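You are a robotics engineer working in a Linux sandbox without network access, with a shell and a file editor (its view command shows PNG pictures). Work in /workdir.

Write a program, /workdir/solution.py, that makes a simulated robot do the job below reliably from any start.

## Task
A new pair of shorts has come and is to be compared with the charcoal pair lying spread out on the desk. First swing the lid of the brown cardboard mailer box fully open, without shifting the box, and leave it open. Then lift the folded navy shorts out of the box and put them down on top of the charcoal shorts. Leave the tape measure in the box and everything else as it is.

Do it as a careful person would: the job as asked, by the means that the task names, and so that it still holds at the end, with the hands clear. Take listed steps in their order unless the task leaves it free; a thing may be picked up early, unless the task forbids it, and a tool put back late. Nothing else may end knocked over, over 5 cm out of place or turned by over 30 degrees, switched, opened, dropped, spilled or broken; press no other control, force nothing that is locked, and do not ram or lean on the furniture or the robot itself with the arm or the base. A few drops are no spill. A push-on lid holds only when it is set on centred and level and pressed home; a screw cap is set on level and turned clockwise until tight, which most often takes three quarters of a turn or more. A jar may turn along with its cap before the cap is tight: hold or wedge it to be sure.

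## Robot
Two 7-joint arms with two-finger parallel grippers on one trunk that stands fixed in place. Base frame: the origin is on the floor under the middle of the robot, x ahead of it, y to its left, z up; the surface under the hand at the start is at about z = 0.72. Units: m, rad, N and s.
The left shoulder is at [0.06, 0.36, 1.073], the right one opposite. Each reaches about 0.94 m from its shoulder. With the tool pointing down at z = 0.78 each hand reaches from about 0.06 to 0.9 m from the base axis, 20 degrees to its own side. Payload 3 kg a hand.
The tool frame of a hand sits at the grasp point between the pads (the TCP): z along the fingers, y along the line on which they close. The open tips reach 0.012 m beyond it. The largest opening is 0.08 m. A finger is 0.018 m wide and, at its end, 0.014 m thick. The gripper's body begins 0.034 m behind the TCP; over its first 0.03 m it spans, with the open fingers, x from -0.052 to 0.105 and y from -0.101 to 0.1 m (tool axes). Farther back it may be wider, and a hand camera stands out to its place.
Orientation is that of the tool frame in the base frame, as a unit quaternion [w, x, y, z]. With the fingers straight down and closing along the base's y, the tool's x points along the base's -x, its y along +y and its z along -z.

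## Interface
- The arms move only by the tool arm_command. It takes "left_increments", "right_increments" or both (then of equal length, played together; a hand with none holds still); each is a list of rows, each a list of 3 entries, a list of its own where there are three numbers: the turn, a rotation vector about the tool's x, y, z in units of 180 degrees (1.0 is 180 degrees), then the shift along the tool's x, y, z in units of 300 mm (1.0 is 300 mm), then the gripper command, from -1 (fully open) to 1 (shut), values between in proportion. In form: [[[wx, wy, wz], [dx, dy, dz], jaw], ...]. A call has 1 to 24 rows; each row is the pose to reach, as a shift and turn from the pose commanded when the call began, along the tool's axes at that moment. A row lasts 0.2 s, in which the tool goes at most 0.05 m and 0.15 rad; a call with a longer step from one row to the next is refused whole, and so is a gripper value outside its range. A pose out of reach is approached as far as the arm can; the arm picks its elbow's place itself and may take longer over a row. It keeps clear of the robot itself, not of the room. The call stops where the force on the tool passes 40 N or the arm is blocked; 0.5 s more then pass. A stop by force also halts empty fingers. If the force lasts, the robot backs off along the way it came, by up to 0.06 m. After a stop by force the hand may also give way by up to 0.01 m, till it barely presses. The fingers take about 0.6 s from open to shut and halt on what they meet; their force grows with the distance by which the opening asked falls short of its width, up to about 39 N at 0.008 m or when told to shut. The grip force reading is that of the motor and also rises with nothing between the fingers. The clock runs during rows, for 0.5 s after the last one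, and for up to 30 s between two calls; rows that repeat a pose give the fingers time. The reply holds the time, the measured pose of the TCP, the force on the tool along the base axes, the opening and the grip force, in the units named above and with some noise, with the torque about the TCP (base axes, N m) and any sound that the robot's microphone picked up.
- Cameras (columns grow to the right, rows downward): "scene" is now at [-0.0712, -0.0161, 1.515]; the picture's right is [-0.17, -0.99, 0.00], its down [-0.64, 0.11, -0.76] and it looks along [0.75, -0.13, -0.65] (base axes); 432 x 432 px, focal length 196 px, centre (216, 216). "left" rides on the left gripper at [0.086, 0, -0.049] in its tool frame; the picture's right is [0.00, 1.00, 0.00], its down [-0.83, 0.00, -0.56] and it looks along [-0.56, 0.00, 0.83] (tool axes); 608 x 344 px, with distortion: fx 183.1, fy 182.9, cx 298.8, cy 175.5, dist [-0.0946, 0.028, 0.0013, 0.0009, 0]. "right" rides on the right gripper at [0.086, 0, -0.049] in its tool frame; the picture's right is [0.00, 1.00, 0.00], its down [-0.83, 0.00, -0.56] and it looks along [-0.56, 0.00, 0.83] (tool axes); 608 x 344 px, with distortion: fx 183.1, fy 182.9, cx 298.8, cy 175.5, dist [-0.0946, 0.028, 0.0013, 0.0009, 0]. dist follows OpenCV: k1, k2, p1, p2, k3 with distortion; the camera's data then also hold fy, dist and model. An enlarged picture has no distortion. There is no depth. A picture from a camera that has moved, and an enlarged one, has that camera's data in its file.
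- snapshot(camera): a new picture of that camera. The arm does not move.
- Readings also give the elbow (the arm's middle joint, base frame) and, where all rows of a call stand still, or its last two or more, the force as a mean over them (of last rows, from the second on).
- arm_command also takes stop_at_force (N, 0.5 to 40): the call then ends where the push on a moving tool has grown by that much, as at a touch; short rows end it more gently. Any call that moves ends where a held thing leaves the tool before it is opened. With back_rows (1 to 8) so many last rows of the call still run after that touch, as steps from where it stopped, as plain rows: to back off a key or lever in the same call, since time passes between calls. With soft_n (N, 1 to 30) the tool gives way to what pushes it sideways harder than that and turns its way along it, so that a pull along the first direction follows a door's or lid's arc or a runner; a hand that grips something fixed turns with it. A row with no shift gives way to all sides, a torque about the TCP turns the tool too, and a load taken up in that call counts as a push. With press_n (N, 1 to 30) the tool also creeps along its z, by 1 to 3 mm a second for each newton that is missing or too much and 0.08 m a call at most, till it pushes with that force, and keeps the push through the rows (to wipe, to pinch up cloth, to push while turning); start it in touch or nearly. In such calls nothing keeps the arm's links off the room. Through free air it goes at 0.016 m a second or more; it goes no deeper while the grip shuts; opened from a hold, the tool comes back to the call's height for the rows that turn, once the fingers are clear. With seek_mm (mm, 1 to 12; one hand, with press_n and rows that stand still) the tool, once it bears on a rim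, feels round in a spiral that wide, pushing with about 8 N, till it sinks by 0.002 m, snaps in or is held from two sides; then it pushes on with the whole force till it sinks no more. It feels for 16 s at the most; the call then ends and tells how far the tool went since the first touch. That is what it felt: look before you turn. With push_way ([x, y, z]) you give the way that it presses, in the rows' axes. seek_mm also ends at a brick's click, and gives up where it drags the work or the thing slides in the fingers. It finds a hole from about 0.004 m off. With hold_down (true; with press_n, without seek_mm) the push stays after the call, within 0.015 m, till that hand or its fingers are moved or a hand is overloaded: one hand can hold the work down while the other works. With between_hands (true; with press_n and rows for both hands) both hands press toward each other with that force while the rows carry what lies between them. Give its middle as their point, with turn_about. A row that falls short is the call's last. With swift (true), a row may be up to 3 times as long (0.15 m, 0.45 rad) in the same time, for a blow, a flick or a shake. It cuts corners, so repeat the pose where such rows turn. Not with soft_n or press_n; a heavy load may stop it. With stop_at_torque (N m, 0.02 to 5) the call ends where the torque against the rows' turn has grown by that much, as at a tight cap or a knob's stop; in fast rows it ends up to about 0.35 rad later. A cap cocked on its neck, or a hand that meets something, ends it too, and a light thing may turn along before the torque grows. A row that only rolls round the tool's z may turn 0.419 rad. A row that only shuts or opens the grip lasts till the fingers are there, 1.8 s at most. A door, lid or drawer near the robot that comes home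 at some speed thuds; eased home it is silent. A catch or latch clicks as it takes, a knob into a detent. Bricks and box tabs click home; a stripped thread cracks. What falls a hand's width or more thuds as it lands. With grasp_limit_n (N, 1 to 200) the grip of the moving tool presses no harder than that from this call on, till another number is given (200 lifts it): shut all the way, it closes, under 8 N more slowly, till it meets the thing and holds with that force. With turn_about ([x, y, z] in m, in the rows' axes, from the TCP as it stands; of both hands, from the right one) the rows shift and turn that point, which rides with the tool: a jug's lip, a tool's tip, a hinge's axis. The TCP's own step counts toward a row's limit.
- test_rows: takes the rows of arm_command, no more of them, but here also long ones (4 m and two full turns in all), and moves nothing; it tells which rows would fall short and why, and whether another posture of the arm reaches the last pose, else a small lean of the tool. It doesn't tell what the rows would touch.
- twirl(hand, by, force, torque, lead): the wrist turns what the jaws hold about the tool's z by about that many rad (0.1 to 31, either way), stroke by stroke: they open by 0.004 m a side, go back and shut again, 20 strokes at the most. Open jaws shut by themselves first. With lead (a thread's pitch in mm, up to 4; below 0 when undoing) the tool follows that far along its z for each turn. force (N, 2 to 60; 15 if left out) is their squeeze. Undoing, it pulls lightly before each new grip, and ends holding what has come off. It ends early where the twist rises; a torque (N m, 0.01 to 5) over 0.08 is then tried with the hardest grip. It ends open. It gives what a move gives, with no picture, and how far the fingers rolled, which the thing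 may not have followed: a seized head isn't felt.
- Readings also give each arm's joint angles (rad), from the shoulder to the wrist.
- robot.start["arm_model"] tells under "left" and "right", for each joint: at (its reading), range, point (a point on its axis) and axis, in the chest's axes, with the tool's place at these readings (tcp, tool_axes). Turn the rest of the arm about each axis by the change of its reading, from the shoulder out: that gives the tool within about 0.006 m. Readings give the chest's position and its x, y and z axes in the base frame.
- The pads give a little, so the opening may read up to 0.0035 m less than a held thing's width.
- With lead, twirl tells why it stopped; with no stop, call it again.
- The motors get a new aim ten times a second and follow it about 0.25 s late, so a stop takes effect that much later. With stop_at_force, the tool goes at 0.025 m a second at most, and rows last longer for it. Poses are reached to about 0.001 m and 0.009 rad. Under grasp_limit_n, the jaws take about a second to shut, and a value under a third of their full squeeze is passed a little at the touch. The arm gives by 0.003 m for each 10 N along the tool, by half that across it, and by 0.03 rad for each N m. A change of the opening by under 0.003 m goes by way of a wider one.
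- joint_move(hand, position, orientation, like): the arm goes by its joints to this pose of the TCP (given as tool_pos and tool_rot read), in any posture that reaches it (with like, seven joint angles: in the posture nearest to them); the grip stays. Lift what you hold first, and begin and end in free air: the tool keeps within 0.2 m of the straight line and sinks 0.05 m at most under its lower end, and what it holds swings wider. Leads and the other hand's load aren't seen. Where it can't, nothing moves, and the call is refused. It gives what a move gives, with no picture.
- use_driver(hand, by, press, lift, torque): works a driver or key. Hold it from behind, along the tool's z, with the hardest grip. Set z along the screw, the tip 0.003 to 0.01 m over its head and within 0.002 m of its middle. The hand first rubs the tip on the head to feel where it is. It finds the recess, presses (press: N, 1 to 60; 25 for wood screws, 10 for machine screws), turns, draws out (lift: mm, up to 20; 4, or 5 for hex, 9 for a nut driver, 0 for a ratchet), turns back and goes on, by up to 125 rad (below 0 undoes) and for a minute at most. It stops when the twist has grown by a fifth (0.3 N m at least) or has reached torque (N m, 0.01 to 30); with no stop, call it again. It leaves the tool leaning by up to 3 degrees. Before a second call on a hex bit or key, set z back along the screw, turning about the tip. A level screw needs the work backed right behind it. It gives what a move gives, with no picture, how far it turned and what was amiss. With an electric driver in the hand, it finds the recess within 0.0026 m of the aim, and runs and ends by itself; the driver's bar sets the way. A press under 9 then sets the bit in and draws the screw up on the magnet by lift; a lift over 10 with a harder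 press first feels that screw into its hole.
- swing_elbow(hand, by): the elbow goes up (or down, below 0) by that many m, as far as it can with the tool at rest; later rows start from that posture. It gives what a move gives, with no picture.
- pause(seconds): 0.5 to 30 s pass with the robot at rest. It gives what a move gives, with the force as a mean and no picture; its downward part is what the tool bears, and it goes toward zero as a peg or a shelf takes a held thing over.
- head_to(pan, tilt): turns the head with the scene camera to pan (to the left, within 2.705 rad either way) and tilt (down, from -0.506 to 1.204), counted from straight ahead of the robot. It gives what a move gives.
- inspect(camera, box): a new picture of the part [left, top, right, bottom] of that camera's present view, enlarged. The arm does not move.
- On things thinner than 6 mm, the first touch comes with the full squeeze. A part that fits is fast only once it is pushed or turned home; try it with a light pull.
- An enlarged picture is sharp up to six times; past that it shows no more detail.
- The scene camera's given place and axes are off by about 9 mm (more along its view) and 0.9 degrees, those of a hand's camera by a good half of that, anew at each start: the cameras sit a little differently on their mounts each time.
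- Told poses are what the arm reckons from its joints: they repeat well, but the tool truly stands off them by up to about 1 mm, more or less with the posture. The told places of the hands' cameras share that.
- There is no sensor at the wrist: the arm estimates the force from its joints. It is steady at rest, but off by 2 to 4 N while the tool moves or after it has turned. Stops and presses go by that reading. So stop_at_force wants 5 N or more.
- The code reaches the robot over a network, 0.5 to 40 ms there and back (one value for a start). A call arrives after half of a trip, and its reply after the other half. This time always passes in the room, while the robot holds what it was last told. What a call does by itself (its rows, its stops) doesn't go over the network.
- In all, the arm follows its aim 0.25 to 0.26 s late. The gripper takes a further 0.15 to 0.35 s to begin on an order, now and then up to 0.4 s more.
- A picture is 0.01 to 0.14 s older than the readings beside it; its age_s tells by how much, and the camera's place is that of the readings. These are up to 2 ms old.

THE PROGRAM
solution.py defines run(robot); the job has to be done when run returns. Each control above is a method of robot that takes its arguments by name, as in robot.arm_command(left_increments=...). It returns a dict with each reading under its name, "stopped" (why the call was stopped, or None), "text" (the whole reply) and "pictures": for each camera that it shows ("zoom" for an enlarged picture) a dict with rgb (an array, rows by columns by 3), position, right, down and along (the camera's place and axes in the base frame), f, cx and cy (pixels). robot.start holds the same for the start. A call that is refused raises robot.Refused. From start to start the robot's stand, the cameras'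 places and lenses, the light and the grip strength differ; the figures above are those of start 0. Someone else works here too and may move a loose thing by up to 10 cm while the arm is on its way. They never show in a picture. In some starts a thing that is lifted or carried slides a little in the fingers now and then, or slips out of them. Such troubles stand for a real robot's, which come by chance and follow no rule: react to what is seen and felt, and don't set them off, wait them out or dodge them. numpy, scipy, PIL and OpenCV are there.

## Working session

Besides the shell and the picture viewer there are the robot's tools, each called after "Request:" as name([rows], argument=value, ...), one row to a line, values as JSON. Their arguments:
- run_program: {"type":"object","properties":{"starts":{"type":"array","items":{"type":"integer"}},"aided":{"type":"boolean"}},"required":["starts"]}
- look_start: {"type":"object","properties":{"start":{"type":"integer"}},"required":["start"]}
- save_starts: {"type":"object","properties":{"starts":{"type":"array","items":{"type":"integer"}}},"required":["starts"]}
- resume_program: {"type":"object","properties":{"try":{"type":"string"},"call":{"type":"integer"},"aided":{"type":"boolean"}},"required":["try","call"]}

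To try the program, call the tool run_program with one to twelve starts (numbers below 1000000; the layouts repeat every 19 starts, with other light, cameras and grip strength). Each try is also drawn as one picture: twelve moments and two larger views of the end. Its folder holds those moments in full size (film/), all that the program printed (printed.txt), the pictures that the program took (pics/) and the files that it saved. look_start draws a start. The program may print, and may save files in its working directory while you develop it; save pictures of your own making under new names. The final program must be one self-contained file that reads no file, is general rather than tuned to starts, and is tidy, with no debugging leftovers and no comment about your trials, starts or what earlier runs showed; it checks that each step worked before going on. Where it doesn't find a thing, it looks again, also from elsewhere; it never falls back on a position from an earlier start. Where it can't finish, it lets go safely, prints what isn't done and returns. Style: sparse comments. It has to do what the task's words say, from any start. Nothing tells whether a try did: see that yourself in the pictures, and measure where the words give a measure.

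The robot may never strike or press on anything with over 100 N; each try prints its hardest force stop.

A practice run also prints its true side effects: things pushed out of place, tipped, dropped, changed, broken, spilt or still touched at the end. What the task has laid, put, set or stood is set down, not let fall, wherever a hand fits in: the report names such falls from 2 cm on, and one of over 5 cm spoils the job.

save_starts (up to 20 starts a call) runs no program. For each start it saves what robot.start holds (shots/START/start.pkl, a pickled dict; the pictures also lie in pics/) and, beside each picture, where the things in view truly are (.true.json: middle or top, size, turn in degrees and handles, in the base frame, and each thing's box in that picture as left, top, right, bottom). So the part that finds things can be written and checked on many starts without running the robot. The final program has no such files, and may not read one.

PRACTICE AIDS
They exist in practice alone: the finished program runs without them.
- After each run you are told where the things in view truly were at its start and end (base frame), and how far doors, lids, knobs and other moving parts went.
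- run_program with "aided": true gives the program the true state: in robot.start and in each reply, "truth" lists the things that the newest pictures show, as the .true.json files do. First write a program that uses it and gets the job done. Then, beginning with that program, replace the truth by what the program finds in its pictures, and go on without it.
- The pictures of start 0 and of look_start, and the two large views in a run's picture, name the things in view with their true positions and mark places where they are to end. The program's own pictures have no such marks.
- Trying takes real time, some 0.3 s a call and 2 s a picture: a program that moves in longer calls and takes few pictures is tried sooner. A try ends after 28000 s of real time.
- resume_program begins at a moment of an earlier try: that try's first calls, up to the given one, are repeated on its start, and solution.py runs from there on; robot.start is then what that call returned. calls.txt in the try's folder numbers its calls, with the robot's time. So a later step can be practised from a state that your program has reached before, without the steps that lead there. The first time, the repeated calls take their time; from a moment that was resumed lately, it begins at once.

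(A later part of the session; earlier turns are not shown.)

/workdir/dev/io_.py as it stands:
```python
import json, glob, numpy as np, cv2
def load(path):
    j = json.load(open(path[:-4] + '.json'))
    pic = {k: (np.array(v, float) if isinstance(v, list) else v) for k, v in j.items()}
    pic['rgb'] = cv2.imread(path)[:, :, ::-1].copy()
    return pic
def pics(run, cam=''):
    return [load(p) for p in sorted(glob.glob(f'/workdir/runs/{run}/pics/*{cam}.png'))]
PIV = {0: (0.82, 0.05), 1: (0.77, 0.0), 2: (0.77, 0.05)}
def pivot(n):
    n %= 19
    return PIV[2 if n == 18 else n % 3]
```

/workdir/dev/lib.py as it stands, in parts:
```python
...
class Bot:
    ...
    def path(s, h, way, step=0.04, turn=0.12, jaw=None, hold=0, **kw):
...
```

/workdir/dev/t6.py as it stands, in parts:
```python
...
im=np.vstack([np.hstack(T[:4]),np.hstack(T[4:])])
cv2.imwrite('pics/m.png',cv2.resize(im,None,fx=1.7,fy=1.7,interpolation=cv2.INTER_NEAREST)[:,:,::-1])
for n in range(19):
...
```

Request:
run_program(starts=[101,254,3777,48213,59001,123456,234567,345679,456791,567893,678905,987654])

```text
start 101: the program ran to its end; ended at 122 s after 64 calls; force stops 0; side effects: none; picture: runs/030_start101/film.png
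truly, at the start (base frame, m): mailer lid middle [0.627, 0.05, 0.812], turned to -0.0 degrees (shut 0.0, open 112.0); charcoal shorts middle [0.739, -0.533, 0.723], its own corners (two of the hem, then the upper outer ends) [[0.495, -0.848, 0.722], [0.672, -0.356, 0.726], [0.975, -0.331, 0.722], [0.975, -0.729, 0.724]], the middle of its top edge [0.975, -0.53, 0.729], 100% lying open
truly, at the end (base frame, m): mailer lid middle [0.891, 0.049, 0.995], turned to 112.0 degrees (shut 0.0, open 112.0); navy shorts middle [0.742, -0.543, 0.75], its own corners (two of the hem, then the upper outer ends) [[0.852, -0.365, 0.726], [0.789, -0.357, 0.726], [0.707, -0.445, 0.729], [0.679, -0.45, 0.736]], the middle of its top edge [0.665, -0.552, 0.724], 28% lying open; charcoal shorts middle [0.739, -0.533, 0.723], its own corners (two of the hem, then the upper outer ends) [[0.495, -0.848, 0.722], [0.672, -0.356, 0.726], [0.975, -0.331, 0.722], [0.975, -0.729, 0.723]], the middle of its top edge [0.975, -0.53, 0.729], 100% lying open
truly, parts that move: mailer lid turns from 0 (shut) to 112 (open) degrees: -0 at the start, -0 to 112 on the way, 112 at the end; wide desk drawer slides from 0 (shut) to 328 (open) mm: 0 at the start, 0 to 0 on the way, 0 at the end; back pocket zip slides from 0 (shut) to 112 (open) mm: 0 at the start, 0 to 0 on the way, 0 at the end; right top desk drawer slides from 0 (shut) to 367 (open) mm: 0 at the start, 0 to 0 on the way, 0 at the end

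start 254: the program ran to its end; ended at 123 s after 64 calls; force stops 0; side effects: none; picture: runs/030_start254/film.png
truly, at the start (base frame, m): mailer lid middle [0.577, 0.0, 0.812], turned to -0.0 degrees (shut 0.0, open 112.0); charcoal shorts middle [0.688, -0.583, 0.723], its own corners (two of the hem, then the upper outer ends) [[0.445, -0.898, 0.722], [0.622, -0.406, 0.726], [0.925, -0.381, 0.722], [0.925, -0.78, 0.724]], the middle of its top edge [0.924, -0.58, 0.729], 100% lying open
truly, at the end (base frame, m): mailer lid middle [0.842, -0.002, 0.995], turned to 112.0 degrees (shut 0.0, open 112.0); navy shorts middle [0.685, -0.594, 0.754], its own corners (two of the hem, then the upper outer ends) [[0.832, -0.433, 0.726], [0.738, -0.407, 0.726], [0.618, -0.504, 0.731], [0.632, -0.49, 0.782]], the middle of its top edge [0.547, -0.633, 0.725], 28% lying open; charcoal shorts middle [0.688, -0.583, 0.723], its own corners (two of the hem, then the upper outer ends) [[0.445, -0.898, 0.722], [0.622, -0.406, 0.726], [0.925, -0.381, 0.722], [0.925, -0.78, 0.723]], the middle of its top edge [0.924, -0.58, 0.729], 100% lying open
truly, parts that move: mailer lid turns from 0 (shut) to 112 (open) degrees: -0 at the start, -0 to 112 on the way, 112 at the end

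start 3777: the program ran to its end; ended at 124 s after 64 calls; force stops 0; side effects: none; picture: runs/030_start3777/film.png
truly, at the start (base frame, m): mailer lid middle [0.627, 0.05, 0.812], turned to -0.0 degrees (shut 0.0, open 112.0); charcoal shorts middle [0.739, -0.533, 0.723], its own corners (two of the hem, then the upper outer ends) [[0.495, -0.848, 0.722], [0.672, -0.356, 0.726], [0.975, -0.331, 0.722], [0.975, -0.729, 0.724]], the middle of its top edge [0.975, -0.53, 0.729], 100% lying open
truly, at the end (base frame, m): mailer lid middle [0.892, 0.049, 0.995], turned to 112.0 degrees (shut 0.0, open 112.0); navy shorts middle [0.761, -0.527, 0.746], its own corners (two of the hem, then the upper outer ends) [[0.897, -0.388, 0.726], [0.809, -0.351, 0.725], [0.69, -0.41, 0.725], [0.747, -0.41, 0.745]], the middle of its top edge [0.592, -0.53, 0.745], 32% lying open; charcoal shorts middle [0.739, -0.533, 0.723], its own corners (two of the hem, then the upper outer ends) [[0.495, -0.848, 0.722], [0.673, -0.356, 0.726], [0.975, -0.331, 0.722], [0.975, -0.729, 0.723]], the middle of its top edge [0.974, -0.53, 0.729], 100% lying open
truly, parts that move: mailer lid turns from 0 (shut) to 112 (open) degrees: -0 at the start, -0 to 112 on the way, 112 at the end; wide desk drawer slides from 0 (shut) to 328 (open) mm: 0 at the start, 0 to 0 on the way, 0 at the end; back pocket zip slides from 0 (shut) to 112 (open) mm: 0 at the start, 0 to 0 on the way, 0 at the end; right top desk drawer slides from 0 (shut) to 367 (open) mm: 0 at the start, 0 to 0 on the way, 0 at the end

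start 48213: the program ran to its end; ended at 121 s after 64 calls; force stops 0; side effects: none; picture: runs/030_start48213/film.png
truly, at the start (base frame, m): mailer lid middle [0.577, 0.0, 0.812], turned to -0.0 degrees (shut 0.0, open 112.0); charcoal shorts middle [0.689, -0.583, 0.723], its own corners (two of the hem, then the upper outer ends) [[0.445, -0.898, 0.722], [0.622, -0.406, 0.726], [0.925, -0.381, 0.722], [0.925, -0.779, 0.724]], the middle of its top edge [0.925, -0.58, 0.729], 100% lying open
truly, at the end (base frame, m): mailer lid middle [0.843, -0.002, 0.995], turned to 112.0 degrees (shut 0.0, open 112.0); navy shorts middle [0.726, -0.582, 0.75], its own corners (two of the hem, then the upper outer ends) [[0.865, -0.436, 0.726], [0.822, -0.425, 0.74], [0.655, -0.448, 0.735], [0.692, -0.476, 0.754]], the middle of its top edge [0.543, -0.602, 0.727], 28% lying open; charcoal shorts middle [0.689, -0.583, 0.723], its own corners (two of the hem, then the upper outer ends) [[0.445, -0.898, 0.722], [0.623, -0.406, 0.726], [0.925, -0.381, 0.722], [0.925, -0.779, 0.723]], the middle of its top edge [0.925, -0.58, 0.729], 100% lying open
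truly, parts that move: mailer lid turns from 0 (shut) to 112 (open) degrees: -0 at the start, -0 to 112 on the way, 112 at the end; back pocket zip slides from 0 (shut) to 112 (open) mm: 0 at the start, 0 to 0 on the way, 0 at the end

start 59001: the program ran to its end; ended at 124 s after 64 calls; force stops 0; side effects: none; picture: runs/030_start59001/film.png
truly, at the start (base frame, m): mailer lid middle [0.627, 0.05, 0.812], turned to -0.0 degrees (shut 0.0, open 112.0); charcoal shorts middle [0.739, -0.533, 0.723], its own corners (two of the hem, then the upper outer ends) [[0.495, -0.848, 0.722], [0.672, -0.356, 0.726], [0.975, -0.331, 0.722], [0.975, -0.73, 0.724]], the middle of its top edge [0.974, -0.53, 0.729], 100% lying open
truly, at the end (base frame, m): mailer lid middle [0.892, 0.049, 0.995], turned to 112.0 degrees (shut 0.0, open 112.0); navy shorts middle [0.76, -0.546, 0.744], its own corners (two of the hem, then the upper outer ends) [[0.873, -0.387, 0.726], [0.822, -0.361, 0.726], [0.719, -0.419, 0.728], [0.745, -0.43, 0.756]], the middle of its top edge [0.636, -0.558, 0.723], 28% lying open; charcoal shorts middle [0.739, -0.533, 0.723], its own corners (two of the hem, then the upper outer ends) [[0.495, -0.848, 0.722], [0.672, -0.356, 0.726], [0.975, -0.331, 0.722], [0.975, -0.73, 0.723]], the middle of its top edge [0.974, -0.53, 0.729], 100% lying open
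truly, parts that move: mailer lid turns from 0 (shut) to 112 (open) degrees: -0 at the start, -0 to 112 on the way, 112 at the end; wide desk drawer slides from 0 (shut) to 328 (open) mm: 0 at the start, 0 to 0 on the way, 0 at the end; right top desk drawer slides from 0 (shut) to 367 (open) mm: 0 at the start, 0 to 0 on the way, 0 at the end

start 123456: the program ran to its end; ended at 123 s after 64 calls; force stops 0; side effects: none; picture: runs/030_start123456/film.png
truly, at the start (base frame, m): mailer lid middle [0.577, 0.0, 0.812], turned to -0.0 degrees (shut 0.0, open 112.0); charcoal shorts middle [0.689, -0.583, 0.723], its own corners (two of the hem, then the upper outer ends) [[0.445, -0.898, 0.722], [0.622, -0.406, 0.726], [0.925, -0.381, 0.722], [0.925, -0.779, 0.724]], the middle of its top edge [0.925, -0.58, 0.729], 100% lying open
truly, at the end (base frame, m): mailer lid middle [0.841, -0.001, 0.995], turned to 112.0 degrees (shut 0.0, open 112.0); navy shorts middle [0.697, -0.584, 0.743], its own corners (two of the hem, then the upper outer ends) [[0.866, -0.438, 0.727], [0.732, -0.411, 0.725], [0.657, -0.464, 0.736], [0.632, -0.466, 0.745]], the middle of its top edge [0.532, -0.607, 0.722], 31% lying open; charcoal shorts middle [0.689, -0.583, 0.723], its own corners (two of the hem, then the upper outer ends) [[0.445, -0.898, 0.722], [0.623, -0.406, 0.726], [0.925, -0.381, 0.722], [0.925, -0.779, 0.723]], the middle of its top edge [0.925, -0.58, 0.729], 100% lying open
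truly, parts that move: mailer lid turns from 0 (shut) to 112 (open) degrees: -0 at the start, -0 to 112 on the way, 112 at the end

start 234567: the program ran to its end; ended at 122 s after 64 calls; force stops 0; side effects: none; picture: runs/030_start234567/film.png
truly, at the start (base frame, m): mailer lid middle [0.627, 0.05, 0.812], turned to -0.0 degrees (shut 0.0, open 112.0); charcoal shorts middle [0.739, -0.533, 0.723], its own corners (two of the hem, then the upper outer ends) [[0.495, -0.848, 0.722], [0.672, -0.356, 0.726], [0.975, -0.331, 0.722], [0.975, -0.729, 0.724]], the middle of its top edge [0.975, -0.53, 0.729], 100% lying open
truly, at the end (base frame, m): mailer lid middle [0.891, 0.049, 0.995], turned to 112.0 degrees (shut 0.0, open 112.0); navy shorts middle [0.768, -0.538, 0.746], its own corners (two of the hem, then the upper outer ends) [[0.899, -0.407, 0.741], [0.853, -0.385, 0.725], [0.721, -0.421, 0.727], [0.713, -0.423, 0.738]], the middle of its top edge [0.674, -0.54, 0.723], 28% lying open; charcoal shorts middle [0.739, -0.533, 0.723], its own corners (two of the hem, then the upper outer ends) [[0.495, -0.848, 0.722], [0.672, -0.356, 0.726], [0.975, -0.331, 0.722], [0.975, -0.729, 0.723]], the middle of its top edge [0.974, -0.53, 0.729], 100% lying open
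truly, parts that move: mailer lid turns from 0 (shut) to 112 (open) degrees: -0 at the start, -0 to 112 on the way, 112 at the end; wide desk drawer slides from 0 (shut) to 328 (open) mm: 0 at the start, 0 to 0 on the way, 0 at the end; right top desk drawer slides from 0 (shut) to 367 (open) mm: 0 at the start, 0 to 0 on the way, 0 at the end

start 345679: the program ran to its end; ended at 125 s after 64 calls; force stops 0; side effects: none; picture: runs/030_start345679/film.png
truly, at the start (base frame, m): mailer lid middle [0.627, 0.05, 0.812], turned to -0.0 degrees (shut 0.0, open 112.0); charcoal shorts middle [0.739, -0.533, 0.723], its own corners (two of the hem, then the upper outer ends) [[0.495, -0.848, 0.722], [0.672, -0.356, 0.726], [0.975, -0.331, 0.722], [0.975, -0.73, 0.724]], the middle of its top edge [0.974, -0.53, 0.729], 100% lying open
truly, at the end (base frame, m): mailer lid middle [0.89, 0.049, 0.995], turned to 112.0 degrees (shut 0.0, open 112.0); navy shorts middle [0.754, -0.536, 0.745], its own corners (two of the hem, then the upper outer ends) [[0.858, -0.416, 0.726], [0.766, -0.386, 0.725], [0.756, -0.416, 0.748], [0.762, -0.415, 0.755]], the middle of its top edge [0.6, -0.522, 0.728], 27% lying open; charcoal shorts middle [0.738, -0.534, 0.723], its own corners (two of the hem, then the upper outer ends) [[0.495, -0.848, 0.722], [0.673, -0.357, 0.726], [0.974, -0.332, 0.722], [0.975, -0.73, 0.723]], the middle of its top edge [0.974, -0.531, 0.729], 100% lying open
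truly, parts that move: mailer lid turns from 0 (shut) to 112 (open) degrees: -0 at the start, -0 to 112 on the way, 112 at the end; wide desk drawer slides from 0 (shut) to 328 (open) mm: 0 at the start, 0 to 0 on the way, 0 at the end; back pocket zip slides from 0 (shut) to 112 (open) mm: 0 at the start, 0 to 0 on the way, 0 at the end; right top desk drawer slides from 0 (shut) to 367 (open) mm: 0 at the start, 0 to 0 on the way, 0 at the end

start 456791: the program ran to its end; ended at 121 s after 64 calls; force stops 0; side effects: none; picture: runs/030_start456791/film.png
truly, at the start (base frame, m): mailer lid middle [0.627, 0.05, 0.812], turned to -0.0 degrees (shut 0.0, open 112.0); charcoal shorts middle [0.739, -0.533, 0.723], its own corners (two of the hem, then the upper outer ends) [[0.495, -0.848, 0.722], [0.672, -0.356, 0.726], [0.975, -0.331, 0.722], [0.975, -0.73, 0.724]], the middle of its top edge [0.974, -0.53, 0.729], 100% lying open
truly, at the end (base frame, m): mailer lid middle [0.891, 0.049, 0.995], turned to 112.0 degrees (shut 0.0, open 112.0); navy shorts middle [0.755, -0.53, 0.749], its own corners (two of the hem, then the upper outer ends) [[0.922, -0.387, 0.726], [0.842, -0.356, 0.726], [0.708, -0.429, 0.731], [0.68, -0.437, 0.741]], the middle of its top edge [0.672, -0.543, 0.724], 27% lying open; charcoal shorts middle [0.738, -0.533, 0.723], its own corners (two of the hem, then the upper outer ends) [[0.495, -0.848, 0.722], [0.672, -0.356, 0.726], [0.975, -0.331, 0.722], [0.975, -0.73, 0.723]], the middle of its top edge [0.974, -0.53, 0.729], 100% lying open
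truly, parts that move: mailer lid turns from 0 (shut) to 112 (open) degrees: -0 at the start, -0 to 112 on the way, 112 at the end; wide desk drawer slides from 0 (shut) to 328 (open) mm: 0 at the start, 0 to 0 on the way, 0 at the end; back pocket zip slides from 0 (shut) to 112 (open) mm: 0 at the start, 0 to 0 on the way, 0 at the end; right top desk drawer slides from 0 (shut) to 367 (open) mm: 0 at the start, 0 to 0 on the way, 0 at the end

start 567893: the program ran to its end; ended at 121 s after 64 calls; force stops 0; side effects: none; picture: runs/030_start567893/film.png
truly, at the start (base frame, m): mailer lid middle [0.577, 0.05, 0.812], turned to -0.0 degrees (shut 0.0, open 112.0); charcoal shorts middle [0.689, -0.533, 0.723], its own corners (two of the hem, then the upper outer ends) [[0.445, -0.848, 0.722], [0.622, -0.356, 0.726], [0.925, -0.331, 0.722], [0.925, -0.729, 0.724]], the middle of its top edge [0.925, -0.53, 0.729], 100% lying open
truly, at the end (base frame, m): mailer lid middle [0.841, 0.049, 0.995], turned to 112.0 degrees (shut 0.0, open 112.0); navy shorts middle [0.694, -0.533, 0.745], its own corners (two of the hem, then the upper outer ends) [[0.809, -0.369, 0.726], [0.726, -0.346, 0.726], [0.694, -0.413, 0.738], [0.711, -0.422, 0.752]], the middle of its top edge [0.546, -0.52, 0.726], 28% lying open; charcoal shorts middle [0.689, -0.533, 0.723], its own corners (two of the hem, then the upper outer ends) [[0.445, -0.848, 0.722], [0.623, -0.356, 0.726], [0.925, -0.331, 0.722], [0.925, -0.729, 0.723]], the middle of its top edge [0.924, -0.53, 0.729], 100% lying open
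truly, parts that move: mailer lid turns from 0 (shut) to 112 (open) degrees: -0 at the start, -0 to 112 on the way, 112 at the end; back pocket zip slides from 0 (shut) to 112 (open) mm: 0 at the start, 0 to 0 on the way, 0 at the end

start 678905: the program ran to its end; ended at 122 s after 64 calls; force stops 0; side effects: none; picture: runs/030_start678905/film.png
truly, at the start (base frame, m): mailer lid middle [0.577, 0.0, 0.812], turned to -0.0 degrees (shut 0.0, open 112.0); charcoal shorts middle [0.689, -0.583, 0.723], its own corners (two of the hem, then the upper outer ends) [[0.445, -0.898, 0.722], [0.622, -0.406, 0.726], [0.925, -0.381, 0.722], [0.925, -0.779, 0.724]], the middle of its top edge [0.925, -0.58, 0.729], 100% lying open
truly, at the end (base frame, m): mailer lid middle [0.843, -0.002, 0.995], turned to 112.0 degrees (shut 0.0, open 112.0); navy shorts middle [0.696, -0.575, 0.748], its own corners (two of the hem, then the upper outer ends) [[0.833, -0.432, 0.726], [0.744, -0.408, 0.725], [0.661, -0.467, 0.737], [0.663, -0.456, 0.752]], the middle of its top edge [0.547, -0.603, 0.723], 28% lying open; charcoal shorts middle [0.689, -0.583, 0.723], its own corners (two of the hem, then the upper outer ends) [[0.445, -0.898, 0.722], [0.623, -0.406, 0.726], [0.925, -0.381, 0.722], [0.925, -0.779, 0.723]], the middle of its top edge [0.925, -0.58, 0.729], 100% lying open
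truly, parts that move: mailer lid turns from 0 (shut) to 112 (open) degrees: -0 at the start, -0 to 112 on the way, 112 at the end; back pocket zip slides from 0 (shut) to 112 (open) mm: 0 at the start, 0 to 0 on the way, 0 at the end

start 987654: the program ran to its end; ended at 123 s after 64 calls; force stops 0; side effects: none; picture: runs/030_start987654/film.png
truly, at the start (base frame, m): mailer lid middle [0.627, 0.05, 0.812], turned to -0.0 degrees (shut 0.0, open 112.0); charcoal shorts middle [0.739, -0.533, 0.723], its own corners (two of the hem, then the upper outer ends) [[0.495, -0.848, 0.722], [0.672, -0.356, 0.726], [0.975, -0.331, 0.722], [0.975, -0.729, 0.724]], the middle of its top edge [0.975, -0.53, 0.729], 100% lying open
truly, at the end (base frame, m): mailer lid middle [0.891, 0.049, 0.995], turned to 112.0 degrees (shut 0.0, open 112.0); navy shorts middle [0.747, -0.531, 0.74], its own corners (two of the hem, then the upper outer ends) [[0.841, -0.351, 0.726], [0.795, -0.336, 0.726], [0.696, -0.406, 0.726], [0.721, -0.413, 0.746]], the middle of its top edge [0.581, -0.548, 0.724], 31% lying open; charcoal shorts middle [0.739, -0.533, 0.723], its own corners (two of the hem, then the upper outer ends) [[0.495, -0.848, 0.722], [0.672, -0.356, 0.726], [0.975, -0.331, 0.722], [0.975, -0.729, 0.723]], the middle of its top edge [0.975, -0.53, 0.729], 100% lying open
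truly, parts that move: mailer lid turns from 0 (shut) to 112 (open) degrees: -0 at the start, -0 to 112 on the way, 112 at the end; wide desk drawer slides from 0 (shut) to 328 (open) mm: 0 at the start, 0 to 0 on the way, 0 at the end; back pocket zip slides from 0 (shut) to 112 (open) mm: 0 at the start, 0 to 0 on the way, 0 at the end; right top desk drawer slides from 0 (shut) to 367 (open) mm: 0 at the start, 0 to 0 on the way, 0 at the end
```

```bash
cd /workdir && cmp solution.py runs/030_start101/solution.py && echo "file is the tested one"; cat runs/030_*/printed.txt | wc -c; python3 - <<'E'
import sys, os; sys.path.insert(0,'dev')
from io_ import *
ims=[]
for r in sorted(glob.glob('runs/030_*')):
    r=os.path.basename(r)
    a=pics(r,'right')[-1]['rgb'][40:250,160:460]
    b=cv2.resize(pics(r,'left')[-1]['rgb'][0:344,130:474],(210,210))
    im=(255*(np.hstack([a,b])/255)**0.65).astype(np.uint8)
    cv2.putText(im,r[9:],(4,16),0,0.55,(255,255,0),1)
    ims.append(im)
cv2.imwrite('pics/m.png',np.vstack([np.hstack(ims[i:i+3]) for i in range(0,12,3)])[:,:,::-1])
E
```

```text
file is the tested one
0
```

View /workdir/pics/m.png

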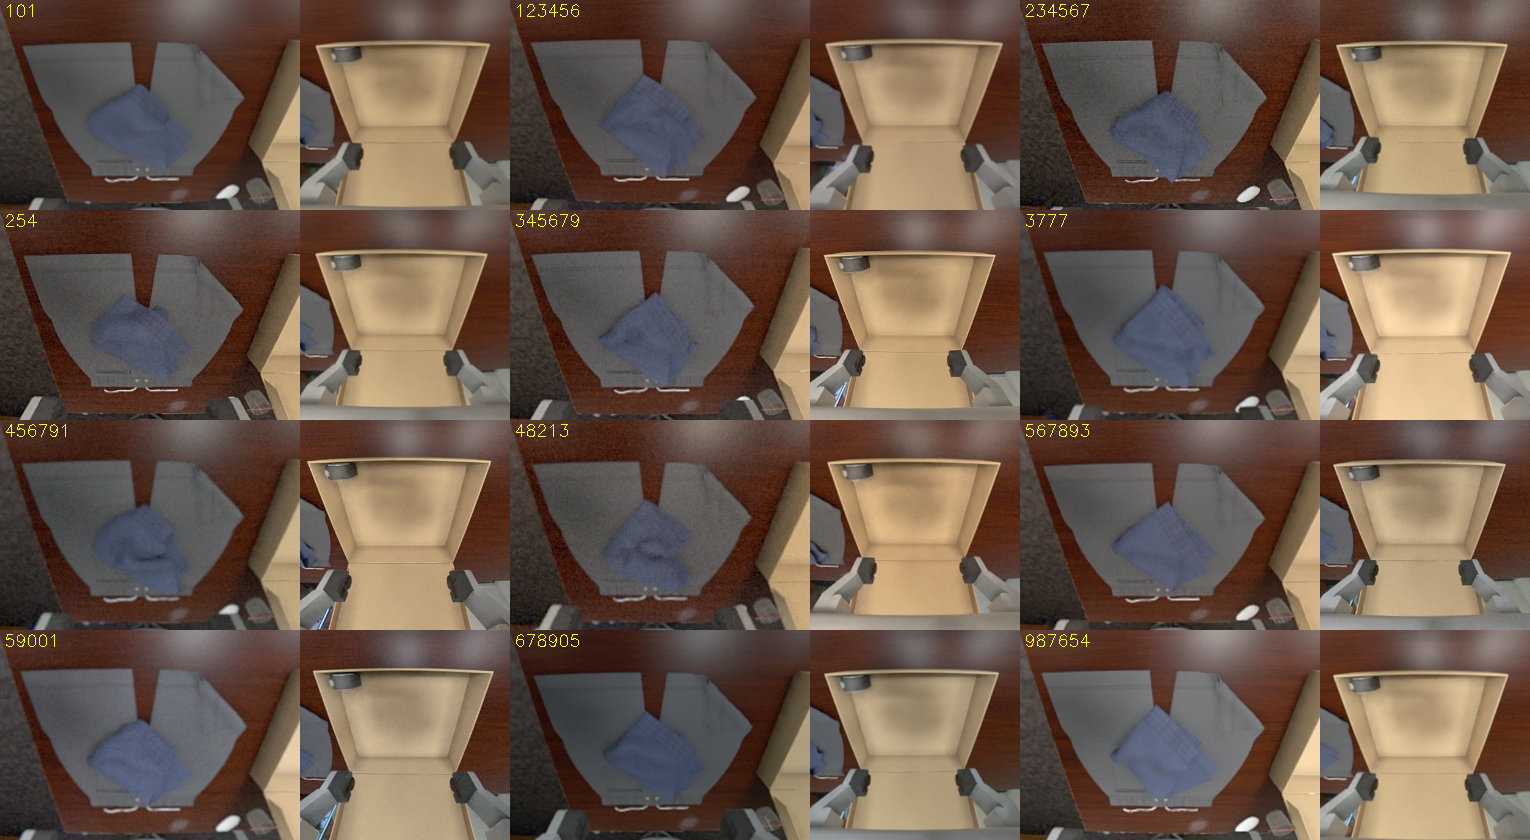

